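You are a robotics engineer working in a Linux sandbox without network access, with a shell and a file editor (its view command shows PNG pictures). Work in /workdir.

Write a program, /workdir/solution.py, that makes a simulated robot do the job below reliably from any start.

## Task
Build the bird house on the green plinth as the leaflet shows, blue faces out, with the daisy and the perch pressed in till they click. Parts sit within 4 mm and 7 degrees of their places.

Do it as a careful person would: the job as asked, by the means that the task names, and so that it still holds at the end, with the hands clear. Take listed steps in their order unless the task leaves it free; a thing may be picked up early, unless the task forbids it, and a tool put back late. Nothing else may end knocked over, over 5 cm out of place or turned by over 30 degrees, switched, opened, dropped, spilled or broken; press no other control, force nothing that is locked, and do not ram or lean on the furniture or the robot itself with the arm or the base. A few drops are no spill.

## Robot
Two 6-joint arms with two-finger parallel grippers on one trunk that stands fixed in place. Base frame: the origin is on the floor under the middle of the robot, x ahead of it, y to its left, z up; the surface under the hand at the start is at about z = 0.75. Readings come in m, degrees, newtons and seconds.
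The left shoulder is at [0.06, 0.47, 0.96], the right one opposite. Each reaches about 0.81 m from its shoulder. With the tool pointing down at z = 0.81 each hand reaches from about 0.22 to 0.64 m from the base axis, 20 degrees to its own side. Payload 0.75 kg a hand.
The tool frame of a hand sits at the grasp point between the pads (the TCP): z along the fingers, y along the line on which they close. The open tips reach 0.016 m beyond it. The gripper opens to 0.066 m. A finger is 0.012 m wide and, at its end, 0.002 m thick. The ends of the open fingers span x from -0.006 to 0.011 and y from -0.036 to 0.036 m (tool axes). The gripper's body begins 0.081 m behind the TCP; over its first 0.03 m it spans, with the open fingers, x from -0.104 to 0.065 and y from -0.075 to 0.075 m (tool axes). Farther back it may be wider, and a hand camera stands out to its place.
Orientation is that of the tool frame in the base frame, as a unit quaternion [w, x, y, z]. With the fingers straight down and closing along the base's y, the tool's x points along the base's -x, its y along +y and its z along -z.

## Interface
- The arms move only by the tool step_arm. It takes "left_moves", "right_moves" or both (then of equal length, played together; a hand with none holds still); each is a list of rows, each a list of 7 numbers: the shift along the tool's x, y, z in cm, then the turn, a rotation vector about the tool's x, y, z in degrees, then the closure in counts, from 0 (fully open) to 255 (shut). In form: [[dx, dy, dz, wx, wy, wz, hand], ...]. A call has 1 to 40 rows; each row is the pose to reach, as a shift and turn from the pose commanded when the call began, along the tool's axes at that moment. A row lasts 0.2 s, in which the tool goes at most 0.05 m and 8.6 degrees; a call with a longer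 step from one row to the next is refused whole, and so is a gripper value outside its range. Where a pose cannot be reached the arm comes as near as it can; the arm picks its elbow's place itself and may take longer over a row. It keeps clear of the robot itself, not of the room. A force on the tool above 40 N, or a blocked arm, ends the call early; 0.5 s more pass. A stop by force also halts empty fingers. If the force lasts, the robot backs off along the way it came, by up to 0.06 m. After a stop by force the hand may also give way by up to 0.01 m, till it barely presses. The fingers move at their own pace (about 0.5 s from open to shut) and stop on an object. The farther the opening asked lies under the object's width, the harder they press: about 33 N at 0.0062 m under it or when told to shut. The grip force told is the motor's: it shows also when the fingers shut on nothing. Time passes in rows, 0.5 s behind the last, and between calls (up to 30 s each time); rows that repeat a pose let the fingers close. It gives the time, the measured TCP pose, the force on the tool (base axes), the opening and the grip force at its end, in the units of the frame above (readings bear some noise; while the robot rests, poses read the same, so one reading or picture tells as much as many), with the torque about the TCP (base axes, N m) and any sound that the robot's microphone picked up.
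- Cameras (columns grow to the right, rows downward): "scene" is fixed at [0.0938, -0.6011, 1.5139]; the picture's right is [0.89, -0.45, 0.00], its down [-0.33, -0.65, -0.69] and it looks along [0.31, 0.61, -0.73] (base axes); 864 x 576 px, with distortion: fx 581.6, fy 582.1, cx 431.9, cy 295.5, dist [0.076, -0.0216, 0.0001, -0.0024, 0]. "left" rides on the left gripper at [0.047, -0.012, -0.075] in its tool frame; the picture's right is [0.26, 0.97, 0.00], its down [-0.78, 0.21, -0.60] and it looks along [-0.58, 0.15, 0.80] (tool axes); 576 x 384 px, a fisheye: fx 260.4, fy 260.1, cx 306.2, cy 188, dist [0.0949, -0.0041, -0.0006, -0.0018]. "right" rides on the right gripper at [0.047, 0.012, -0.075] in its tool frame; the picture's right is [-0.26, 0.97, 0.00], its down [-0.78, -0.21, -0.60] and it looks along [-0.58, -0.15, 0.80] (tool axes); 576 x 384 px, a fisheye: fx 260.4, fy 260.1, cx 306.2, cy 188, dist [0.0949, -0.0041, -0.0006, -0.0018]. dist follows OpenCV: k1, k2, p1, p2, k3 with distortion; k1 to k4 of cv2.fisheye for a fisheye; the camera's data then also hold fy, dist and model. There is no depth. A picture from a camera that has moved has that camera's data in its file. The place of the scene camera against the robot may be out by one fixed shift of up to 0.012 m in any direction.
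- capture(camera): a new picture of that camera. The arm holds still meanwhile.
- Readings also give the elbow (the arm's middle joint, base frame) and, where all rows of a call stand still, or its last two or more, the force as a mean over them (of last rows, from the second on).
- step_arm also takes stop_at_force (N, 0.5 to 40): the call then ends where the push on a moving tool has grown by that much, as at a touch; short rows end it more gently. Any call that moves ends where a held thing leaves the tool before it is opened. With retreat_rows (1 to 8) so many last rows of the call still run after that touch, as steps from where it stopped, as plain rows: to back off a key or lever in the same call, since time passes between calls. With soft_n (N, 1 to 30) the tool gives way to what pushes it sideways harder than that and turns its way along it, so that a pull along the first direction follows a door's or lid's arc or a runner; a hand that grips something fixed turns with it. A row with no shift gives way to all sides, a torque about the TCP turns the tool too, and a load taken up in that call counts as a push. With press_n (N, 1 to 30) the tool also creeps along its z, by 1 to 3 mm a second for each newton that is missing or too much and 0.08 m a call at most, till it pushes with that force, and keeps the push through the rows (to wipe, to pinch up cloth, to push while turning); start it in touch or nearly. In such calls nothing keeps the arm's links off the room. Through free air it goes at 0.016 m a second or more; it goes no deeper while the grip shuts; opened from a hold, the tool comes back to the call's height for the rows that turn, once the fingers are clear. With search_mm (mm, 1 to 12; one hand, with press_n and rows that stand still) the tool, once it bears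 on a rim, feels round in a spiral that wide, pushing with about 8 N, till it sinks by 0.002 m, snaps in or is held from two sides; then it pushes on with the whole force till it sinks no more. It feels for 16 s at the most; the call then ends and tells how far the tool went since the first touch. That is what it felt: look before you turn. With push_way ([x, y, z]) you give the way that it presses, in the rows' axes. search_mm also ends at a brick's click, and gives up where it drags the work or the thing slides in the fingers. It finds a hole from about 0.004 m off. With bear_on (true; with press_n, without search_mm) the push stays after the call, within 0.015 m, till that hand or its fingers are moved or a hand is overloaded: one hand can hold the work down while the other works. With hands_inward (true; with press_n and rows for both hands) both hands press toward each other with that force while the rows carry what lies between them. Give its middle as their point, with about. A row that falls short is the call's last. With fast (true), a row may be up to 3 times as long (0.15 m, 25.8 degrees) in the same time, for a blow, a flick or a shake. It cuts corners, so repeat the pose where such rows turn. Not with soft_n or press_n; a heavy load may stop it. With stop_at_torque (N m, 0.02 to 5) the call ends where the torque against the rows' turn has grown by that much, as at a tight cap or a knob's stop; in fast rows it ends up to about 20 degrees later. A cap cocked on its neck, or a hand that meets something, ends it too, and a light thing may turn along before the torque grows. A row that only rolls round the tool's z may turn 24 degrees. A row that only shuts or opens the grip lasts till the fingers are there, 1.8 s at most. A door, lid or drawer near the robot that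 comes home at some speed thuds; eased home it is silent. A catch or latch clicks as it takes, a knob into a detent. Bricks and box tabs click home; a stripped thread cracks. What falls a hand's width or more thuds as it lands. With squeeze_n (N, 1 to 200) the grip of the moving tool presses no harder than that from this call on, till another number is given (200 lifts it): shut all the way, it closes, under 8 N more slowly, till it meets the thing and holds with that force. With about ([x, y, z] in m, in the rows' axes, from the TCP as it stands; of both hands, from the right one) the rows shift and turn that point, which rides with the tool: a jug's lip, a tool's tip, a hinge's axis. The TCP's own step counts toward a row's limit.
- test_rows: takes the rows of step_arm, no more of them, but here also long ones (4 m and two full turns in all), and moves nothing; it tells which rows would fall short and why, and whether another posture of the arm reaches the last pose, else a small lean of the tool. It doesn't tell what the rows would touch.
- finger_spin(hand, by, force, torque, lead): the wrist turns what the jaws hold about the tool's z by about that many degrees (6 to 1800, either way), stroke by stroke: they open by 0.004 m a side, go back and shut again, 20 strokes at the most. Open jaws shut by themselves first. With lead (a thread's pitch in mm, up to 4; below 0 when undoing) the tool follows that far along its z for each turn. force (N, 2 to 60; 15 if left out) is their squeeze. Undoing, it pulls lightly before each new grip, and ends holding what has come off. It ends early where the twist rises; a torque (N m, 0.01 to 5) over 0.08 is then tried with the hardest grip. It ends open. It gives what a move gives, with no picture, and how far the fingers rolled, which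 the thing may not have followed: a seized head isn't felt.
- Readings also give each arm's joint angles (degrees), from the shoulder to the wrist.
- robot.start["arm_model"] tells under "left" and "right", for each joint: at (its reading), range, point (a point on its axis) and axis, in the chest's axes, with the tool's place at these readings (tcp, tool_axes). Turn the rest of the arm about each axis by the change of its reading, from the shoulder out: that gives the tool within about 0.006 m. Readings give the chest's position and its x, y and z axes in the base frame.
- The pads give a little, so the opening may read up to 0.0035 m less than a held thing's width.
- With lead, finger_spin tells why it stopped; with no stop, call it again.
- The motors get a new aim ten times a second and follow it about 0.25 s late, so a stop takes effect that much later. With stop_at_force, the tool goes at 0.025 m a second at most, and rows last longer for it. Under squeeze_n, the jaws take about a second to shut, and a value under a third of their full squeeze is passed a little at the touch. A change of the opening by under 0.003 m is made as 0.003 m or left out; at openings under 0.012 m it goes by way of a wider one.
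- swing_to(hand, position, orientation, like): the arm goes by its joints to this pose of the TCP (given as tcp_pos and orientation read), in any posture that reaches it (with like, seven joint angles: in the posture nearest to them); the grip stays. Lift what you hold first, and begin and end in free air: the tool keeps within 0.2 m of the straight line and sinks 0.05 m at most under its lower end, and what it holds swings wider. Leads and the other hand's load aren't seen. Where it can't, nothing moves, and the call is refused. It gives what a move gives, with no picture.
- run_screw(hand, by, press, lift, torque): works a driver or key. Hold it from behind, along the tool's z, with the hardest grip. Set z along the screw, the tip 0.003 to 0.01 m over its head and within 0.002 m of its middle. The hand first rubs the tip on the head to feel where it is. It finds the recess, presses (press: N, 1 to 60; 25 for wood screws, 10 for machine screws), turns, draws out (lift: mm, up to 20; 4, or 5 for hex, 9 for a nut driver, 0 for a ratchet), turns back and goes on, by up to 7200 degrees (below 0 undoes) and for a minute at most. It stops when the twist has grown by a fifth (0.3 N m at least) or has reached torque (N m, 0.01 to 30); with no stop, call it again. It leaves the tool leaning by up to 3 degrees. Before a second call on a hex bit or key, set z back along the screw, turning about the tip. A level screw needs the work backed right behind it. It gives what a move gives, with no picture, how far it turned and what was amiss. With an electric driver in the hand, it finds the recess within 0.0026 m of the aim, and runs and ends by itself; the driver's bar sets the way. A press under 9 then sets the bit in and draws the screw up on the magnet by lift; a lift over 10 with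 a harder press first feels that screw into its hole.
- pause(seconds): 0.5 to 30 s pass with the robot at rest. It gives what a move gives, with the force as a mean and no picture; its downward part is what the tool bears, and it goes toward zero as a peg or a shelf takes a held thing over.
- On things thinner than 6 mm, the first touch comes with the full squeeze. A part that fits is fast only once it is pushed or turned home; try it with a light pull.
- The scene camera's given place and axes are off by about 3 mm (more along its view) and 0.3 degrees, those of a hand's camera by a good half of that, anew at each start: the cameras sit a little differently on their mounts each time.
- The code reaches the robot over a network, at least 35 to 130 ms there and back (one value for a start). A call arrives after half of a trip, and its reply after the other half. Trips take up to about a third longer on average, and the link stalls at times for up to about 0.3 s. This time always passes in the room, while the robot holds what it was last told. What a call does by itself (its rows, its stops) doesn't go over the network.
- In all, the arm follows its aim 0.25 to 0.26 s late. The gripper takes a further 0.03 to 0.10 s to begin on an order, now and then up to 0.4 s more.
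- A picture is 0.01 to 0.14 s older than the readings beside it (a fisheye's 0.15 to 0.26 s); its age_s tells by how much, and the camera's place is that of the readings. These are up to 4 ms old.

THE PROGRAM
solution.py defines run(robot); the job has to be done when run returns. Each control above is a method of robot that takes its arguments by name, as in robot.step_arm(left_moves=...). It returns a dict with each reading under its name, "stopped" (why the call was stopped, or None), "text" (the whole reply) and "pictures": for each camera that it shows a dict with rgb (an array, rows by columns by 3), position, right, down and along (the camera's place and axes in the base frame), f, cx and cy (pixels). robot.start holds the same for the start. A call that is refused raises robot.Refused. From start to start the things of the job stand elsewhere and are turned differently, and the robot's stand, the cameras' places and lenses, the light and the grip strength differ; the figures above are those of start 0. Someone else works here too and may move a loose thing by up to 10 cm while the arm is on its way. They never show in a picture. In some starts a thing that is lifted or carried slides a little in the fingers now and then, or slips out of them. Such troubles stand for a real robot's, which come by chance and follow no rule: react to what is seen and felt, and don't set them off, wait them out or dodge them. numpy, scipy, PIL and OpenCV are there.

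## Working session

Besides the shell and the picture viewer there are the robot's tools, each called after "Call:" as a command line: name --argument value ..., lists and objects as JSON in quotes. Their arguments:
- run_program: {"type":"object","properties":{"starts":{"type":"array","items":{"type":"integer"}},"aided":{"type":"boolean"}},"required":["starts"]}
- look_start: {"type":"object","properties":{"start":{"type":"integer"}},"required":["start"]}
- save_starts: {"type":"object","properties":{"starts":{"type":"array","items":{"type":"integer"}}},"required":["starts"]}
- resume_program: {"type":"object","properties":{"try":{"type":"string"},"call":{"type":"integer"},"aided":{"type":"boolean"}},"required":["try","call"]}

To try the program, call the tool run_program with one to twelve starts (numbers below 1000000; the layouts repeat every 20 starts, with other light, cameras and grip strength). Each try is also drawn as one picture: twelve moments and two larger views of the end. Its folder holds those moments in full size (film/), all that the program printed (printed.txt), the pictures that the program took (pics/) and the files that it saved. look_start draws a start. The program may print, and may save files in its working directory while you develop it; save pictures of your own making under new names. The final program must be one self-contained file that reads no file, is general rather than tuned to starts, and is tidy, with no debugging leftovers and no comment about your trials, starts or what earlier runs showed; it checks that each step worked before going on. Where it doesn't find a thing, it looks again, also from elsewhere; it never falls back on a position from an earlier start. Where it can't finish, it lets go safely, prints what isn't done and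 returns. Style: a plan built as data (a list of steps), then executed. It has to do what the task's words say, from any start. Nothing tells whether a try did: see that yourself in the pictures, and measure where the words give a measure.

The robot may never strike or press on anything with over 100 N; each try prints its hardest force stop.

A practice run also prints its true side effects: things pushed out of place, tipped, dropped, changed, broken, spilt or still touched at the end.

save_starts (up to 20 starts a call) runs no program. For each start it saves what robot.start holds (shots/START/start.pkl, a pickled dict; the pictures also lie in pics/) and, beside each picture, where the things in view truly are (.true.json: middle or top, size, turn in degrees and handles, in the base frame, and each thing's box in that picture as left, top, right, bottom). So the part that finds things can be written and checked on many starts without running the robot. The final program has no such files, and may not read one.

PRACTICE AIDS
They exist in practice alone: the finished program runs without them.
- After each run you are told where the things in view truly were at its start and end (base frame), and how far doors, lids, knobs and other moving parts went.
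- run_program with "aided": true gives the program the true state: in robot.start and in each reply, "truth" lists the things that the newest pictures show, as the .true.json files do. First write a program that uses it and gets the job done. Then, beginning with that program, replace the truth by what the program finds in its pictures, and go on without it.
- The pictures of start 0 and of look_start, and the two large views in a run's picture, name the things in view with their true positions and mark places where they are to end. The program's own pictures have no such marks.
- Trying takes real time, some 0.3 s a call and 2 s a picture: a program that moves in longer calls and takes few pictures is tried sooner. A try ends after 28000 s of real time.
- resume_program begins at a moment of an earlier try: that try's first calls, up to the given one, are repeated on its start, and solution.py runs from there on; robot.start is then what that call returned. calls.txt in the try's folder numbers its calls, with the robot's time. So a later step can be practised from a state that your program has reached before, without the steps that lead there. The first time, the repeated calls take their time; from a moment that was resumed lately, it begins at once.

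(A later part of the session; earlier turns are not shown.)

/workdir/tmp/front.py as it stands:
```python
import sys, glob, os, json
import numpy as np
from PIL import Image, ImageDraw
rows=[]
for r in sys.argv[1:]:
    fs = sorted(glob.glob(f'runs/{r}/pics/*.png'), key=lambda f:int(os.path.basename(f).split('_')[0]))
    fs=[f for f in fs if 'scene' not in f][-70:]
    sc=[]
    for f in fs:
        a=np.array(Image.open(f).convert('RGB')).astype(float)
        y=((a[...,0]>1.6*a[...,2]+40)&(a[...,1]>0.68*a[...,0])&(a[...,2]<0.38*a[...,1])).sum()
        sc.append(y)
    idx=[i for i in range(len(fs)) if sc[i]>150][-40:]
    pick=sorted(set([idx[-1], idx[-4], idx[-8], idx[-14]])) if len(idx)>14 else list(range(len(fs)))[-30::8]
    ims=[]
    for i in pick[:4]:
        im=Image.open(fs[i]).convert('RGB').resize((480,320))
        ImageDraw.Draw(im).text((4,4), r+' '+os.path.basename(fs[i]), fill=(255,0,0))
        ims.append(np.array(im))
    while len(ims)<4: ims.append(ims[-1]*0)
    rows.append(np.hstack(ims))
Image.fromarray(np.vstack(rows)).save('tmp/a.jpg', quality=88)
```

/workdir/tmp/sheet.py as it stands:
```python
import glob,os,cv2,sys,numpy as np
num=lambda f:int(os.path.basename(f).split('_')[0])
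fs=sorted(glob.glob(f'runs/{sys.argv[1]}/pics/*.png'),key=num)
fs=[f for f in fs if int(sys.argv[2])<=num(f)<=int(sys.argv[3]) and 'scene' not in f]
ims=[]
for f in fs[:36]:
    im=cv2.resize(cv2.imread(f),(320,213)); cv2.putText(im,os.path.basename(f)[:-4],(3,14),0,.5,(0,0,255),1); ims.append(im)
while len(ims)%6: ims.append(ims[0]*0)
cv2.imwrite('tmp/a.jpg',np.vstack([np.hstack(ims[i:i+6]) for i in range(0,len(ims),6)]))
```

View /workdir/tmp/a.jpg

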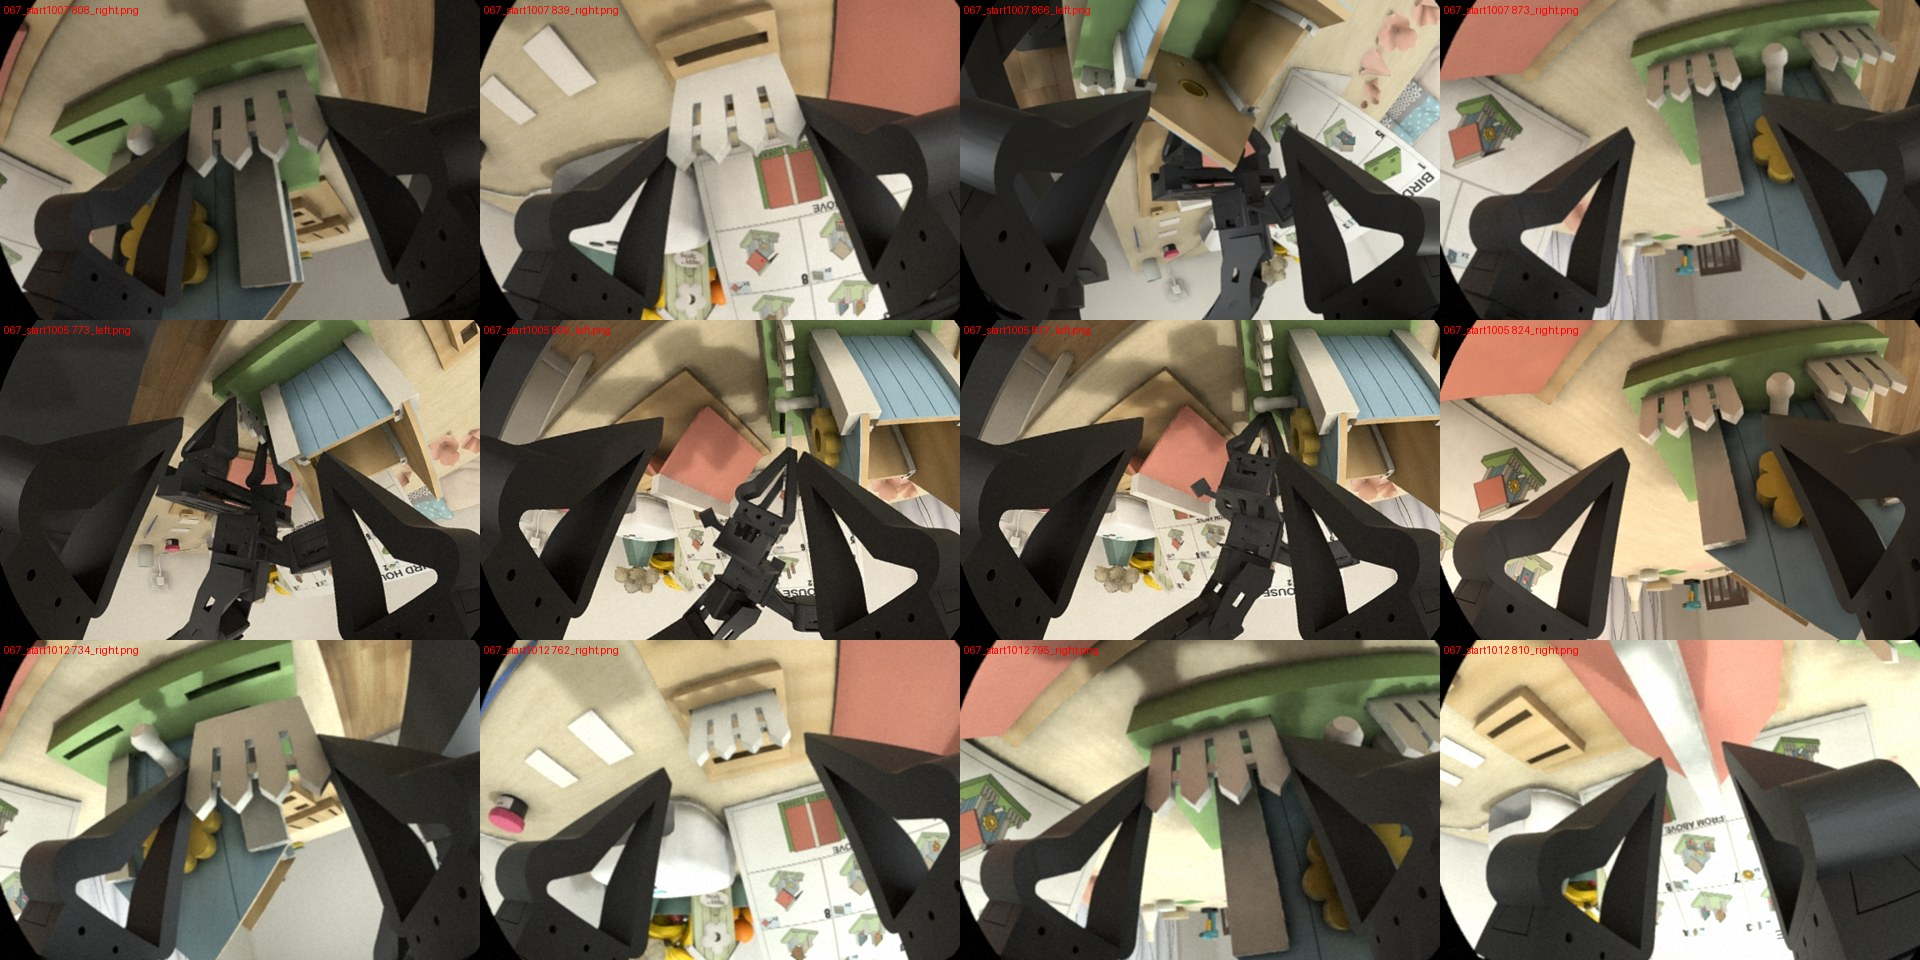

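```bash
cd /workdir; cmp solution.py tmp/final_066.py && echo same; grep -n "print(\|open(\|truth\|pickle\|TODO\|debug" solution.py | cut -c1-130
```

```text
same
2600:            print(f"{step.name}: {trouble}")
2606:                    print(f"while recovering: {again}")
2616:    print(f"Not done: {'; '.join(left)}." if left else "The bird house is built.")
```

Call:
run_program --starts '[1008,1011,1017,1038,1024,1039]'

```text
start 1008: the program ran to its end; ended at 1704 s after 885 calls; force stops 0; side effects: none; picture: runs/068_start1008/film.png
truly, at the start (base frame, m): bird house plinth middle [0.377, 0.002, 0.763], turned -93.0 degrees; grooved post middle [0.29, 0.27, 0.82], turned -94.0 degrees; grooved post middle [0.37, 0.264, 0.82], turned -4.0 degrees; grooved post middle [0.286, 0.205, 0.82], turned -94.0 degrees; grooved post middle [0.366, 0.199, 0.82], turned 176.0 degrees; side wall middle [0.267, 0.392, 0.81], turned -94.0 degrees; side wall middle [0.315, 0.388, 0.81], turned -94.0 degrees; drilled gable middle [0.367, 0.385, 0.841], turned -94.0 degrees; plain gable middle [0.412, 0.381, 0.841], turned -94.0 degrees; picket fence middle [0.364, -0.372, 0.792], turned -86.0 degrees; picket fence middle [0.417, -0.368, 0.792], turned -86.0 degrees; pitched roof middle [0.369, -0.211, 0.809], turned -86.0 degrees; daisy ring middle [0.288, -0.328, 0.767], turned -86.0 degrees; perch peg middle [0.295, -0.396, 0.79], turned -86.0 degrees; parts board middle [0.353, -0.272, 0.761], turned -86.0 degrees; leaflet middle [0.597, -0.232, 0.883], turned -86.0 degrees
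truly, at the end (base frame, m): bird house plinth middle [0.36, 0.043, 0.763], turned -3.0 degrees; grooved post middle [0.308, 0.011, 0.813], turned -3.0 degrees; grooved post middle [0.314, 0.111, 0.813], turned -93.0 degrees; grooved post middle [0.408, 0.005, 0.813], turned 87.0 degrees; grooved post middle [0.414, 0.105, 0.813], turned 177.0 degrees; side wall middle [0.311, 0.062, 0.823], turned -93.0 degrees; drilled gable middle [0.359, 0.007, 0.854], turned -4.0 degrees; plain gable middle [0.365, 0.108, 0.854], turned 177.0 degrees; picket fence middle [0.412, -0.032, 0.785], turned 177.0 degrees; picket fence middle [0.3, -0.025, 0.785], turned -4.0 degrees; pitched roof middle [0.362, 0.058, 0.908], turned 176.0 degrees; daisy ring middle [0.359, 0.001, 0.847], turned -4.0 degrees; perch peg middle [0.357, -0.015, 0.802], turned -5.0 degrees; gel swatch tile middle [0.34, -0.5, 0.751], turned -90.0 degrees; thirty second key middle [0.507, -0.559, 0.849], slid to -0.0 (shut 0.0, open 0.002); sixty second key middle [0.507, -0.589, 0.849], slid to -0.0 (shut 0.0, open 0.002)
truly, parts that move: thirty second key slides from 0 (shut) to 2 (open) mm: -0 at the start, -0 to -0 on the way, -0 at the end; sixty second key slides from 0 (shut) to 2 (open) mm: -0 at the start, -0 to -0 on the way, -0 at the end
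fit a daisy to the drilled gable: the plain gable is not where it was
The bird house is built.

start 1011: the program ran to its end; ended at 1583 s after 842 calls; force stops 0; side effects: none; picture: runs/068_start1011/film.png
truly, at the start (base frame, m): bird house plinth middle [0.393, -0.009, 0.763], turned -12.0 degrees; grooved post middle [0.354, 0.25, 0.82], turned -95.0 degrees; grooved post middle [0.434, 0.243, 0.82], turned -5.0 degrees; grooved post middle [0.349, 0.185, 0.82], turned -95.0 degrees; grooved post middle [0.429, 0.178, 0.82], turned 175.0 degrees; side wall middle [0.332, 0.372, 0.81], turned -95.0 degrees; side wall middle [0.38, 0.368, 0.81], turned -95.0 degrees; drilled gable middle [0.432, 0.364, 0.841], turned -95.0 degrees; plain gable middle [0.477, 0.36, 0.841], turned -95.0 degrees; picket fence middle [0.42, -0.385, 0.792], turned -90.0 degrees; picket fence middle [0.473, -0.385, 0.792], turned -90.0 degrees; pitched roof middle [0.435, -0.225, 0.809], turned -90.0 degrees; daisy ring middle [0.347, -0.337, 0.767], turned -90.0 degrees; perch peg middle [0.307, -0.267, 0.764], turned -147.0 degrees; parts board middle [0.415, -0.285, 0.761], turned -90.0 degrees; leaflet middle [0.65, -0.24, 0.883], turned -90.0 degrees
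truly, at the end (base frame, m): bird house plinth middle [0.361, 0.011, 0.763], turned -17.0 degrees; grooved post middle [0.428, 0.059, 0.813], turned 163.0 degrees; grooved post middle [0.332, 0.088, 0.813], turned -106.0 degrees; grooved post middle [0.4, -0.037, 0.813], turned 73.0 degrees; grooved post middle [0.304, -0.008, 0.813], turned -16.0 degrees; drilled gable middle [0.352, -0.023, 0.854], turned -17.0 degrees; plain gable middle [0.38, 0.074, 0.854], turned 164.0 degrees; picket fence middle [0.395, -0.073, 0.785], turned -17.0 degrees; picket fence middle [0.288, -0.041, 0.785], turned -17.0 degrees; pitched roof middle [0.366, 0.025, 0.908], turned -16.0 degrees; daisy ring middle [0.35, -0.029, 0.847], turned 163.0 degrees; perch peg middle [0.345, -0.044, 0.802], turned -17.0 degrees; gel swatch tile middle [0.39, -0.5, 0.751], turned -90.0 degrees; art brush middle [0.29, -0.59, 0.755], turned -90.0 degrees; gel swatch tile middle [0.39, -0.59, 0.751], turned -90.0 degrees; thirty second key middle [0.557, -0.559, 0.849], slid to -0.0 (shut 0.0, open 0.002)
truly, parts that move: thirty second key slides from 0 (shut) to 2 (open) mm: -0 at the start, -0 to -0 on the way, -0 at the end; sixty second key slides from 0 (shut) to 2 (open) mm: -0 at the start, -0 to -0 on the way, -0 at the end
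The bird house is built.

start 1017: the program ran to its end; ended at 1607 s after 846 calls; force stops 0; side effects: none; picture: runs/068_start1017/film.png
truly, at the start (base frame, m): bird house plinth middle [0.316, -0.023, 0.763], turned -91.0 degrees; grooved post middle [0.301, 0.252, 0.82], turned -93.0 degrees; grooved post middle [0.38, 0.248, 0.82], turned -3.0 degrees; grooved post middle [0.297, 0.188, 0.82], turned -93.0 degrees; grooved post middle [0.377, 0.183, 0.82], turned 177.0 degrees; side wall middle [0.274, 0.374, 0.81], turned -93.0 degrees; side wall middle [0.322, 0.372, 0.81], turned -93.0 degrees; drilled gable middle [0.374, 0.369, 0.841], turned -93.0 degrees; plain gable middle [0.42, 0.367, 0.841], turned -93.0 degrees; picket fence middle [0.37, -0.385, 0.792], turned -90.0 degrees; picket fence middle [0.423, -0.385, 0.792], turned -90.0 degrees; pitched roof middle [0.385, -0.225, 0.809], turned -90.0 degrees; daisy ring middle [0.297, -0.337, 0.767], turned -90.0 degrees; perch peg middle [0.45, -0.393, 0.767], turned 175.0 degrees; parts board middle [0.365, -0.285, 0.761], turned -90.0 degrees; leaflet middle [0.589, -0.15, 0.883], turned -90.0 degrees
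truly, at the end (base frame, m): bird house plinth middle [0.372, 0.028, 0.763], turned -6.0 degrees; grooved post middle [0.428, 0.088, 0.813], turned 174.0 degrees; grooved post middle [0.329, 0.097, 0.813], turned -95.0 degrees; grooved post middle [0.418, -0.012, 0.813], turned 84.0 degrees; grooved post middle [0.319, -0.002, 0.813], turned -5.0 degrees; side wall middle [0.323, 0.049, 0.823], turned -96.0 degrees; drilled gable middle [0.369, -0.008, 0.854], turned -6.0 degrees; plain gable middle [0.379, 0.093, 0.854], turned 174.0 degrees; picket fence middle [0.421, -0.048, 0.785], turned 174.0 degrees; picket fence middle [0.309, -0.037, 0.785], turned -6.0 degrees; pitched roof middle [0.374, 0.042, 0.908], turned 174.0 degrees; daisy ring middle [0.368, -0.015, 0.847], turned 174.0 degrees; perch peg middle [0.366, -0.03, 0.801], turned -34.0 degrees; gel swatch tile middle [0.34, -0.5, 0.751], turned -90.0 degrees; thirty second key middle [0.507, -0.559, 0.849], slid to -0.0 (shut 0.0, open 0.002); sixty second key middle [0.507, -0.589, 0.849], slid to -0.0 (shut 0.0, open 0.002)
truly, parts that move: thirty second key slides from 0 (shut) to 2 (open) mm: -0 at the start, -0 to -0 on the way, -0 at the end; sixty second key slides from 0 (shut) to 2 (open) mm: -0 at the start, -0 to -0 on the way, -0 at the end; glue nozzle turns from 0 (shut) to 120 (open) degrees: 120 at the start, 120 to 120 on the way, 120 at the end
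The bird house is built.

start 1038: the program ran to its end; ended at 1685 s after 865 calls; force stops 0; side effects: none; picture: runs/068_start1038/film.png
truly, at the start (base frame, m): bird house plinth middle [0.348, -0.109, 0.763], turned 88.0 degrees; grooved post middle [0.395, 0.134, 0.82], turned -76.0 degrees; grooved post middle [0.473, 0.153, 0.82], turned 14.0 degrees; grooved post middle [0.411, 0.071, 0.82], turned -76.0 degrees; grooved post middle [0.488, 0.09, 0.82], turned -166.0 degrees; side wall middle [0.335, 0.243, 0.81], turned -76.0 degrees; side wall middle [0.382, 0.255, 0.81], turned -76.0 degrees; drilled gable middle [0.432, 0.267, 0.841], turned -76.0 degrees; plain gable middle [0.476, 0.278, 0.841], turned -76.0 degrees; picket fence middle [0.402, -0.486, 0.792], turned -92.0 degrees; picket fence middle [0.455, -0.488, 0.792], turned -92.0 degrees; pitched roof middle [0.422, -0.327, 0.809], turned -92.0 degrees; daisy ring middle [0.331, -0.436, 0.767], turned -92.0 degrees; perch peg middle [0.331, -0.504, 0.79], turned -92.0 degrees; parts board middle [0.4, -0.386, 0.761], turned -92.0 degrees; parts board middle [0.425, 0.183, 0.765], turned -76.0 degrees
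truly, at the end (base frame, m): bird house plinth middle [0.373, -0.093, 0.763], turned -21.0 degrees; grooved post middle [0.314, -0.108, 0.813], turned -21.0 degrees; grooved post middle [0.35, -0.014, 0.813], turned -111.0 degrees; grooved post middle [0.407, -0.144, 0.813], turned 69.0 degrees; grooved post middle [0.443, -0.05, 0.813], turned 159.0 degrees; side wall middle [0.332, -0.06, 0.823], turned -111.0 degrees; drilled gable middle [0.361, -0.126, 0.854], turned -21.0 degrees; plain gable middle [0.397, -0.032, 0.854], turned 159.0 degrees; picket fence middle [0.4, -0.179, 0.785], turned 159.0 degrees; picket fence middle [0.295, -0.139, 0.785], turned -21.0 degrees; pitched roof middle [0.379, -0.079, 0.908], turned -21.0 degrees; daisy ring middle [0.358, -0.132, 0.847], turned -21.0 degrees; perch peg middle [0.353, -0.147, 0.802], turned -21.0 degrees; parts board middle [0.4, -0.386, 0.761], turned -92.0 degrees; gel swatch tile middle [0.39, -0.6, 0.751], turned -90.0 degrees; art brush middle [0.29, -0.69, 0.755], turned -90.0 degrees
truly, parts that move: thirty second key slides from 0 (shut) to 2 (open) mm: -0 at the start, -0 to -0 on the way, -0 at the end; sixty second key slides from 0 (shut) to 2 (open) mm: -0 at the start, -0 to -0 on the way, -0 at the end
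turn the plinth: the plinth is not where it was
The bird house is built.

start 1024: the program ran to its end; ended at 1978 s after 988 calls; force stops 0; side effects: none; picture: runs/068_start1024/film.png
truly, at the start (base frame, m): bird house plinth middle [0.395, -0.1, 0.763], turned -90.0 degrees; grooved post middle [0.284, 0.142, 0.82], turned -92.0 degrees; grooved post middle [0.364, 0.139, 0.82], turned -2.0 degrees; grooved post middle [0.282, 0.077, 0.82], turned -92.0 degrees; grooved post middle [0.362, 0.074, 0.82], turned 178.0 degrees; side wall middle [0.255, 0.263, 0.81], turned -92.0 degrees; side wall middle [0.303, 0.261, 0.81], turned -92.0 degrees; drilled gable middle [0.355, 0.259, 0.841], turned -92.0 degrees; plain gable middle [0.401, 0.258, 0.841], turned -92.0 degrees; picket fence middle [0.373, -0.479, 0.792], turned -92.0 degrees; picket fence middle [0.426, -0.481, 0.792], turned -92.0 degrees; pitched roof middle [0.394, -0.319, 0.809], turned -92.0 degrees; daisy ring middle [0.302, -0.428, 0.767], turned -92.0 degrees; perch peg middle [0.471, -0.546, 0.758], turned -51.0 degrees; parts board middle [0.325, 0.18, 0.765], turned -92.0 degrees; parts board middle [0.372, -0.379, 0.761], turned -92.0 degrees
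truly, at the end (base frame, m): bird house plinth middle [0.374, -0.105, 0.763], turned -28.0 degrees; grooved post middle [0.314, -0.113, 0.813], turned -27.0 degrees; grooved post middle [0.36, -0.024, 0.813], turned -118.0 degrees; grooved post middle [0.449, -0.071, 0.813], turned 152.0 degrees; grooved post middle [0.402, -0.159, 0.813], turned 62.0 degrees; side wall middle [0.337, -0.067, 0.823], turned -118.0 degrees; drilled gable middle [0.358, -0.137, 0.854], turned -28.0 degrees; plain gable middle [0.405, -0.048, 0.854], turned 152.0 degrees; picket fence middle [0.39, -0.194, 0.785], turned 152.0 degrees; picket fence middle [0.291, -0.142, 0.785], turned -28.0 degrees; pitched roof middle [0.382, -0.092, 0.908], turned -28.0 degrees; daisy ring middle [0.355, -0.142, 0.847], turned 152.0 degrees; perch peg middle [0.348, -0.156, 0.802], turned 154.0 degrees; parts board middle [0.372, -0.379, 0.761], turned -92.0 degrees; gel swatch tile middle [0.34, -0.6, 0.751], turned -90.0 degrees; thirty second key middle [0.509, -0.66, 0.849], slid to -0.0 (shut 0.0, open 0.002)
truly, parts that move: thirty second key slides from 0 (shut) to 2 (open) mm: -0 at the start, -0 to -0 on the way, -0 at the end; sixty second key slides from 0 (shut) to 2 (open) mm: -0 at the start, -0 to -0 on the way, -0 at the end
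turn the plinth: the plinth is not where it was
fit a wall to the plinth: the hands find no grip that suits the wall
fit a perch to the drilled gable: the perch is not where it was
The bird house is built.

start 1039: the program ran to its end; ended at 1536 s after 796 calls; force stops 0; side effects: none; picture: runs/068_start1039/film.png
truly, at the start (base frame, m): bird house plinth middle [0.367, 0.108, 0.763], turned -94.0 degrees; grooved post middle [0.325, 0.364, 0.82], turned -77.0 degrees; grooved post middle [0.403, 0.382, 0.82], turned 13.0 degrees; grooved post middle [0.34, 0.301, 0.82], turned -77.0 degrees; grooved post middle [0.417, 0.319, 0.82], turned -167.0 degrees; side wall middle [0.266, 0.474, 0.81], turned -77.0 degrees; side wall middle [0.313, 0.484, 0.81], turned -77.0 degrees; drilled gable middle [0.364, 0.496, 0.841], turned -77.0 degrees; plain gable middle [0.408, 0.507, 0.841], turned -77.0 degrees; picket fence middle [0.359, -0.261, 0.792], turned -90.0 degrees; picket fence middle [0.412, -0.261, 0.792], turned -90.0 degrees; pitched roof middle [0.374, -0.101, 0.809], turned -90.0 degrees; daisy ring middle [0.286, -0.213, 0.767], turned -90.0 degrees; perch peg middle [0.268, -0.293, 0.767], turned 24.0 degrees; parts board middle [0.354, -0.161, 0.761], turned -90.0 degrees; leaflet middle [0.607, -0.135, 0.883], turned -89.0 degrees
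truly, at the end (base frame, m): bird house plinth middle [0.414, 0.135, 0.763], turned -46.0 degrees; grooved post middle [0.427, 0.216, 0.813], turned -136.0 degrees; grooved post middle [0.354, 0.147, 0.813], turned -46.0 degrees; grooved post middle [0.496, 0.144, 0.813], turned 134.0 degrees; grooved post middle [0.424, 0.074, 0.813], turned 43.0 degrees; side wall middle [0.391, 0.182, 0.823], turned -136.0 degrees; side wall middle [0.461, 0.11, 0.823], turned 43.0 degrees; drilled gable middle [0.389, 0.11, 0.854], turned -46.0 degrees; plain gable middle [0.462, 0.18, 0.854], turned 134.0 degrees; picket fence middle [0.324, 0.126, 0.785], turned 134.0 degrees; picket fence middle [0.402, 0.045, 0.785], turned -46.0 degrees; pitched roof middle [0.426, 0.145, 0.908], turned -46.0 degrees; daisy ring middle [0.384, 0.105, 0.847], turned -46.0 degrees; perch peg middle [0.372, 0.094, 0.802], turned -46.0 degrees; parts board middle [0.355, 0.412, 0.765], turned -77.0 degrees; thirty second key middle [0.507, -0.459, 0.849], slid to -0.0 (shut 0.0, open 0.002)
truly, parts that move: thirty second key slides from 0 (shut) to 2 (open) mm: -0 at the start, -0 to -0 on the way, -0 at the end; sixty second key slides from 0 (shut) to 2 (open) mm: -0 at the start, -0 to -0 on the way, -0 at the end
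The bird house is built.
```

```bash
cd /workdir; python3 - <<'E'
s=open('tmp/meas.py').read()
a=s.index('D={'); b=s.index('N=dict')
s=s[:a]+'''D={
1008:"360 43 -3|p 308 11 813 -3;p 314 111 813 -93;p 408 5 813 87;p 414 105 813 177;w 311 62 823 -93;d 359 7 854 -4;g 365 108 854 177;f 412 -32 785 177;f 300 -25 785 -4;r 362 58 908 176;y 359 1 847 -4;e 357 -15 802 -5",
1011:"361 11 -17|p 428 59 813 163;p 332 88 813 -106;p 400 -37 813 73;p 304 -8 813 -16;d 352 -23 854 -17;g 380 74 854 164;f 395 -73 785 -17;f 288 -41 785 -17;r 366 25 908 -16;y 350 -29 847 163;e 345 -44 802 -17",
1017:"372 28 -6|p 428 88 813 174;p 329 97 813 -95;p 418 -12 813 84;p 319 -2 813 -5;w 323 49 823 -96;d 369 -8 854 -6;g 379 93 854 174;f 421 -48 785 174;f 309 -37 785 -6;r 374 42 908 174;y 368 -15 847 174;e 366 -30 801 -34",
1038:"373 -93 -21|p 314 -108 813 -21;p 350 -14 813 -111;p 407 -144 813 69;p 443 -50 813 159;w 332 -60 823 -111;d 361 -126 854 -21;g 397 -32 854 159;f 400 -179 785 159;f 295 -139 785 -21;r 379 -79 908 -21;y 358 -132 847 -21;e 353 -147 802 -21",
1024:"374 -105 -28|p 314 -113 813 -27;p 360 -24 813 -118;p 449 -71 813 152;p 402 -159 813 62;w 337 -67 823 -118;d 358 -137 854 -28;g 405 -48 854 152;f 390 -194 785 152;f 291 -142 785 -28;r 382 -92 908 -28;y 355 -142 847 152;e 348 -156 802 154",
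1039:"414 135 -46|p 427 216 813 -136;p 354 147 813 -46;p 496 144 813 134;p 424 74 813 43;w 391 182 823 -136;w 461 110 823 43;d 389 110 854 -46;g 462 180 854 134;f 324 126 785 134;f 402 45 785 -46;r 426 145 908 -46;y 384 105 847 -46;e 372 94 802 -46"}
'''+s[b:]
exec(s)
E
python3 tmp/front.py 068_start1017 068_start1008 068_start1011; cp tmp/a.jpg tmp/b.jpg; python3 tmp/sheet.py 068_start1024 430 660; cmp solution.py tmp/final_066.py && echo same
```

```text
1008 12 parts; worst (1.6, 'g') deg 1.0
1011 11 parts; worst (1.5, 'p') deg 1.0
1017 12 parts; worst (1.8, 'y') deg 1.0
1038 12 parts; worst (1.1, 'w') deg 0.0
1024 12 parts; worst (1.3, 'w') deg 1.0
1039 13 parts; worst (1.6, 'w') deg 1.0
same
```

View /workdir/tmp/a.jpg

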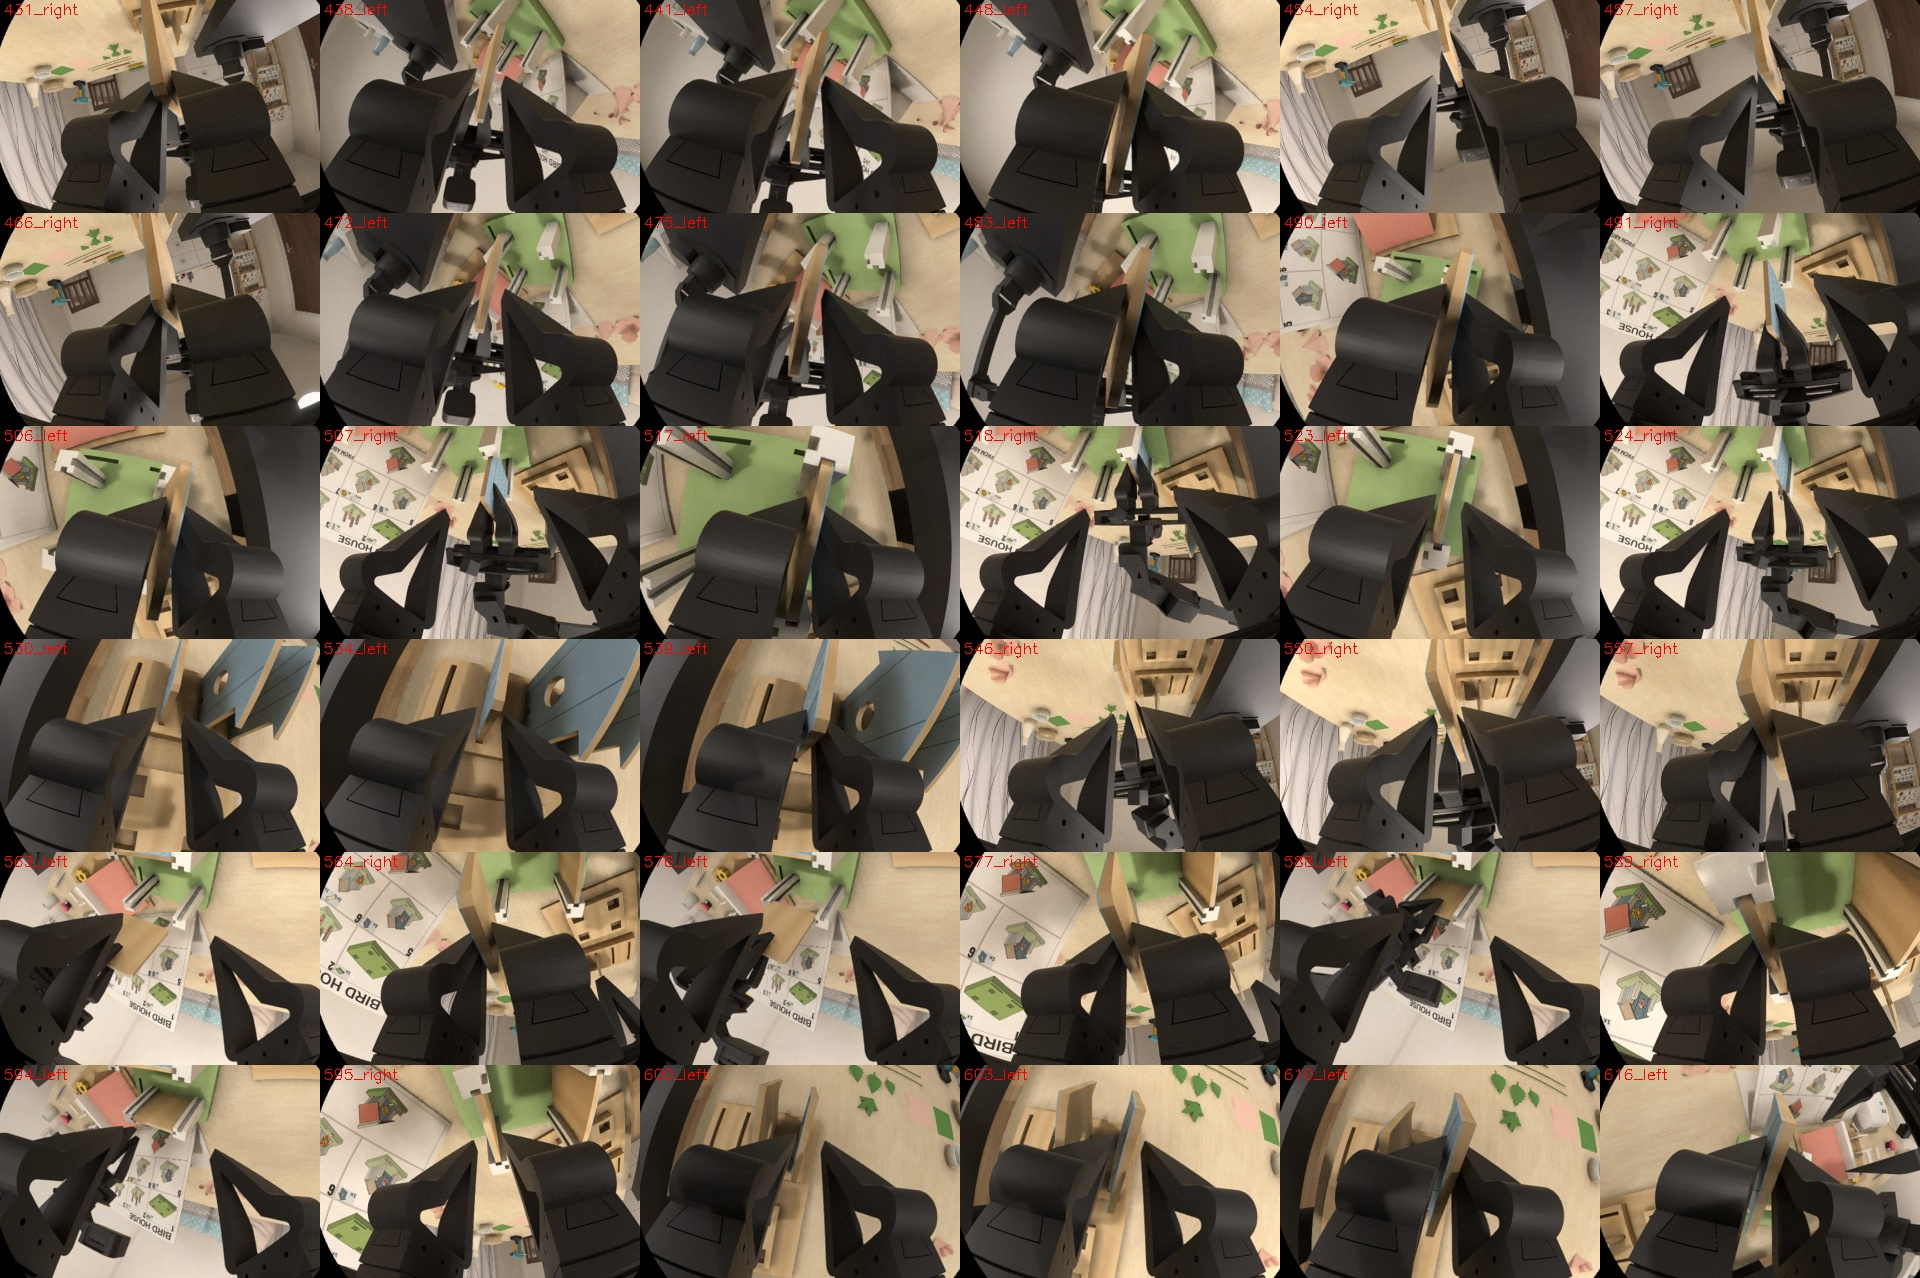

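View /workdir/tmp/b.jpg

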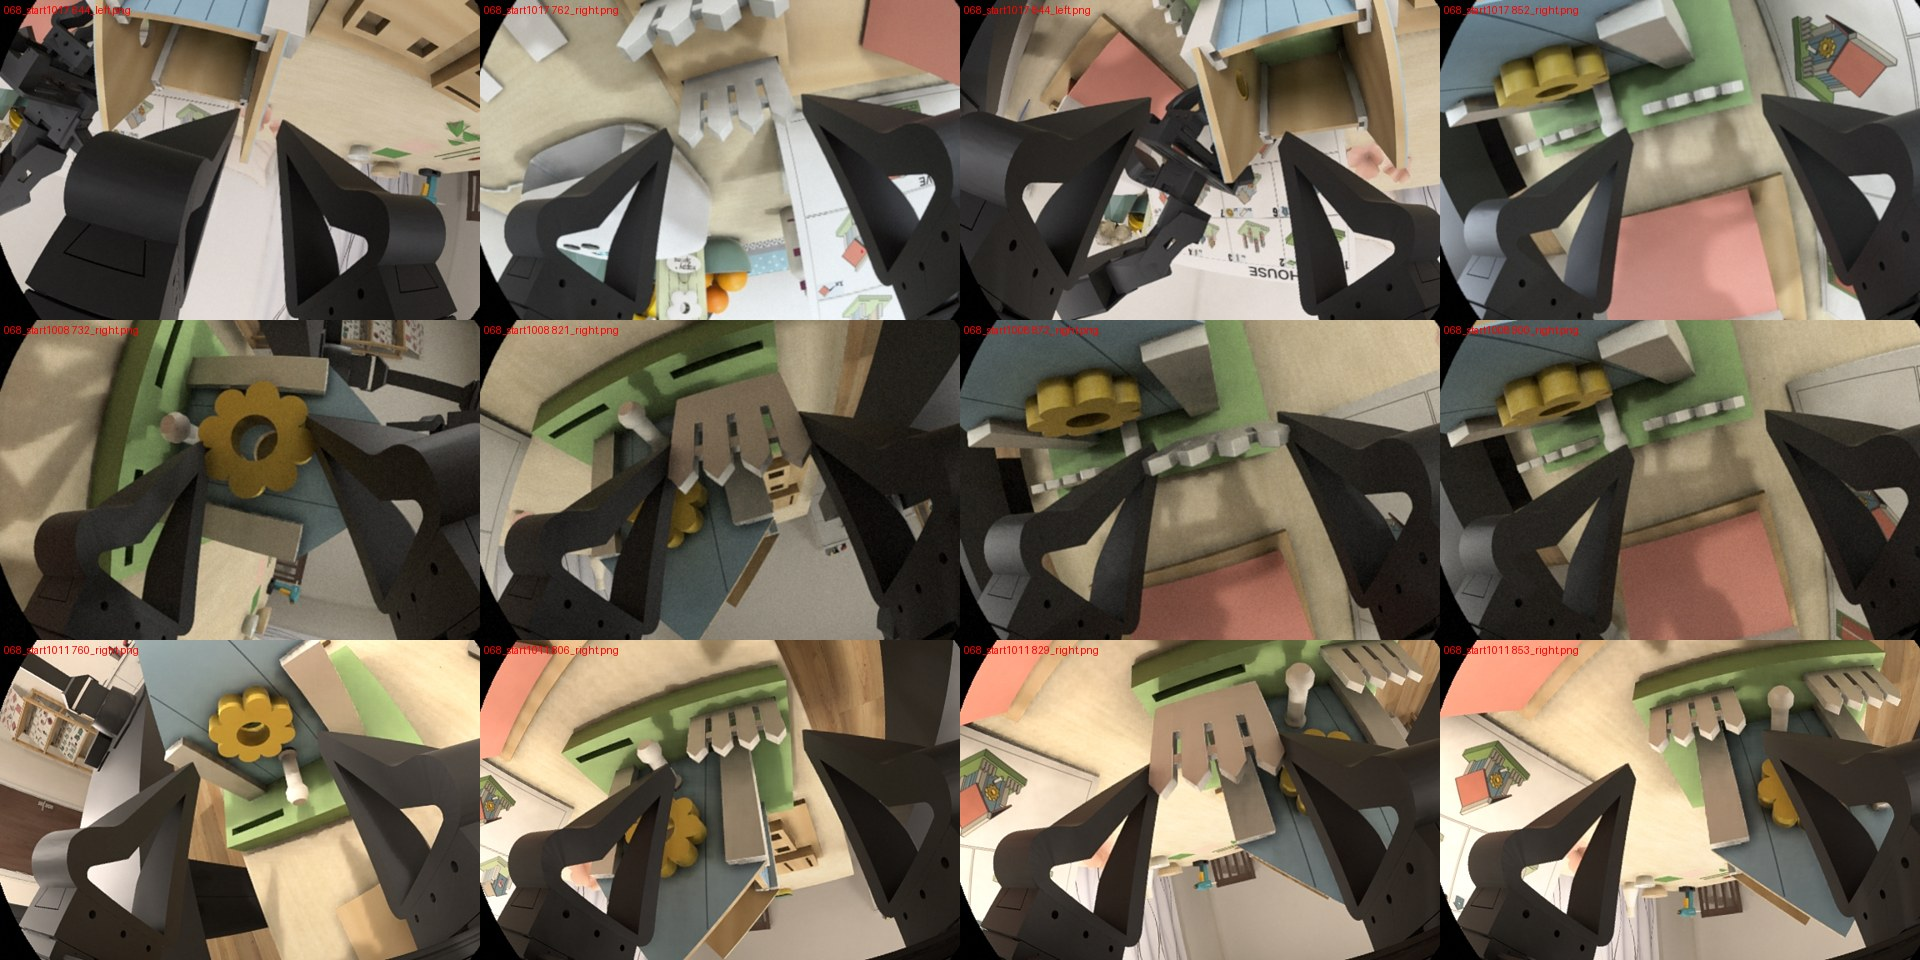

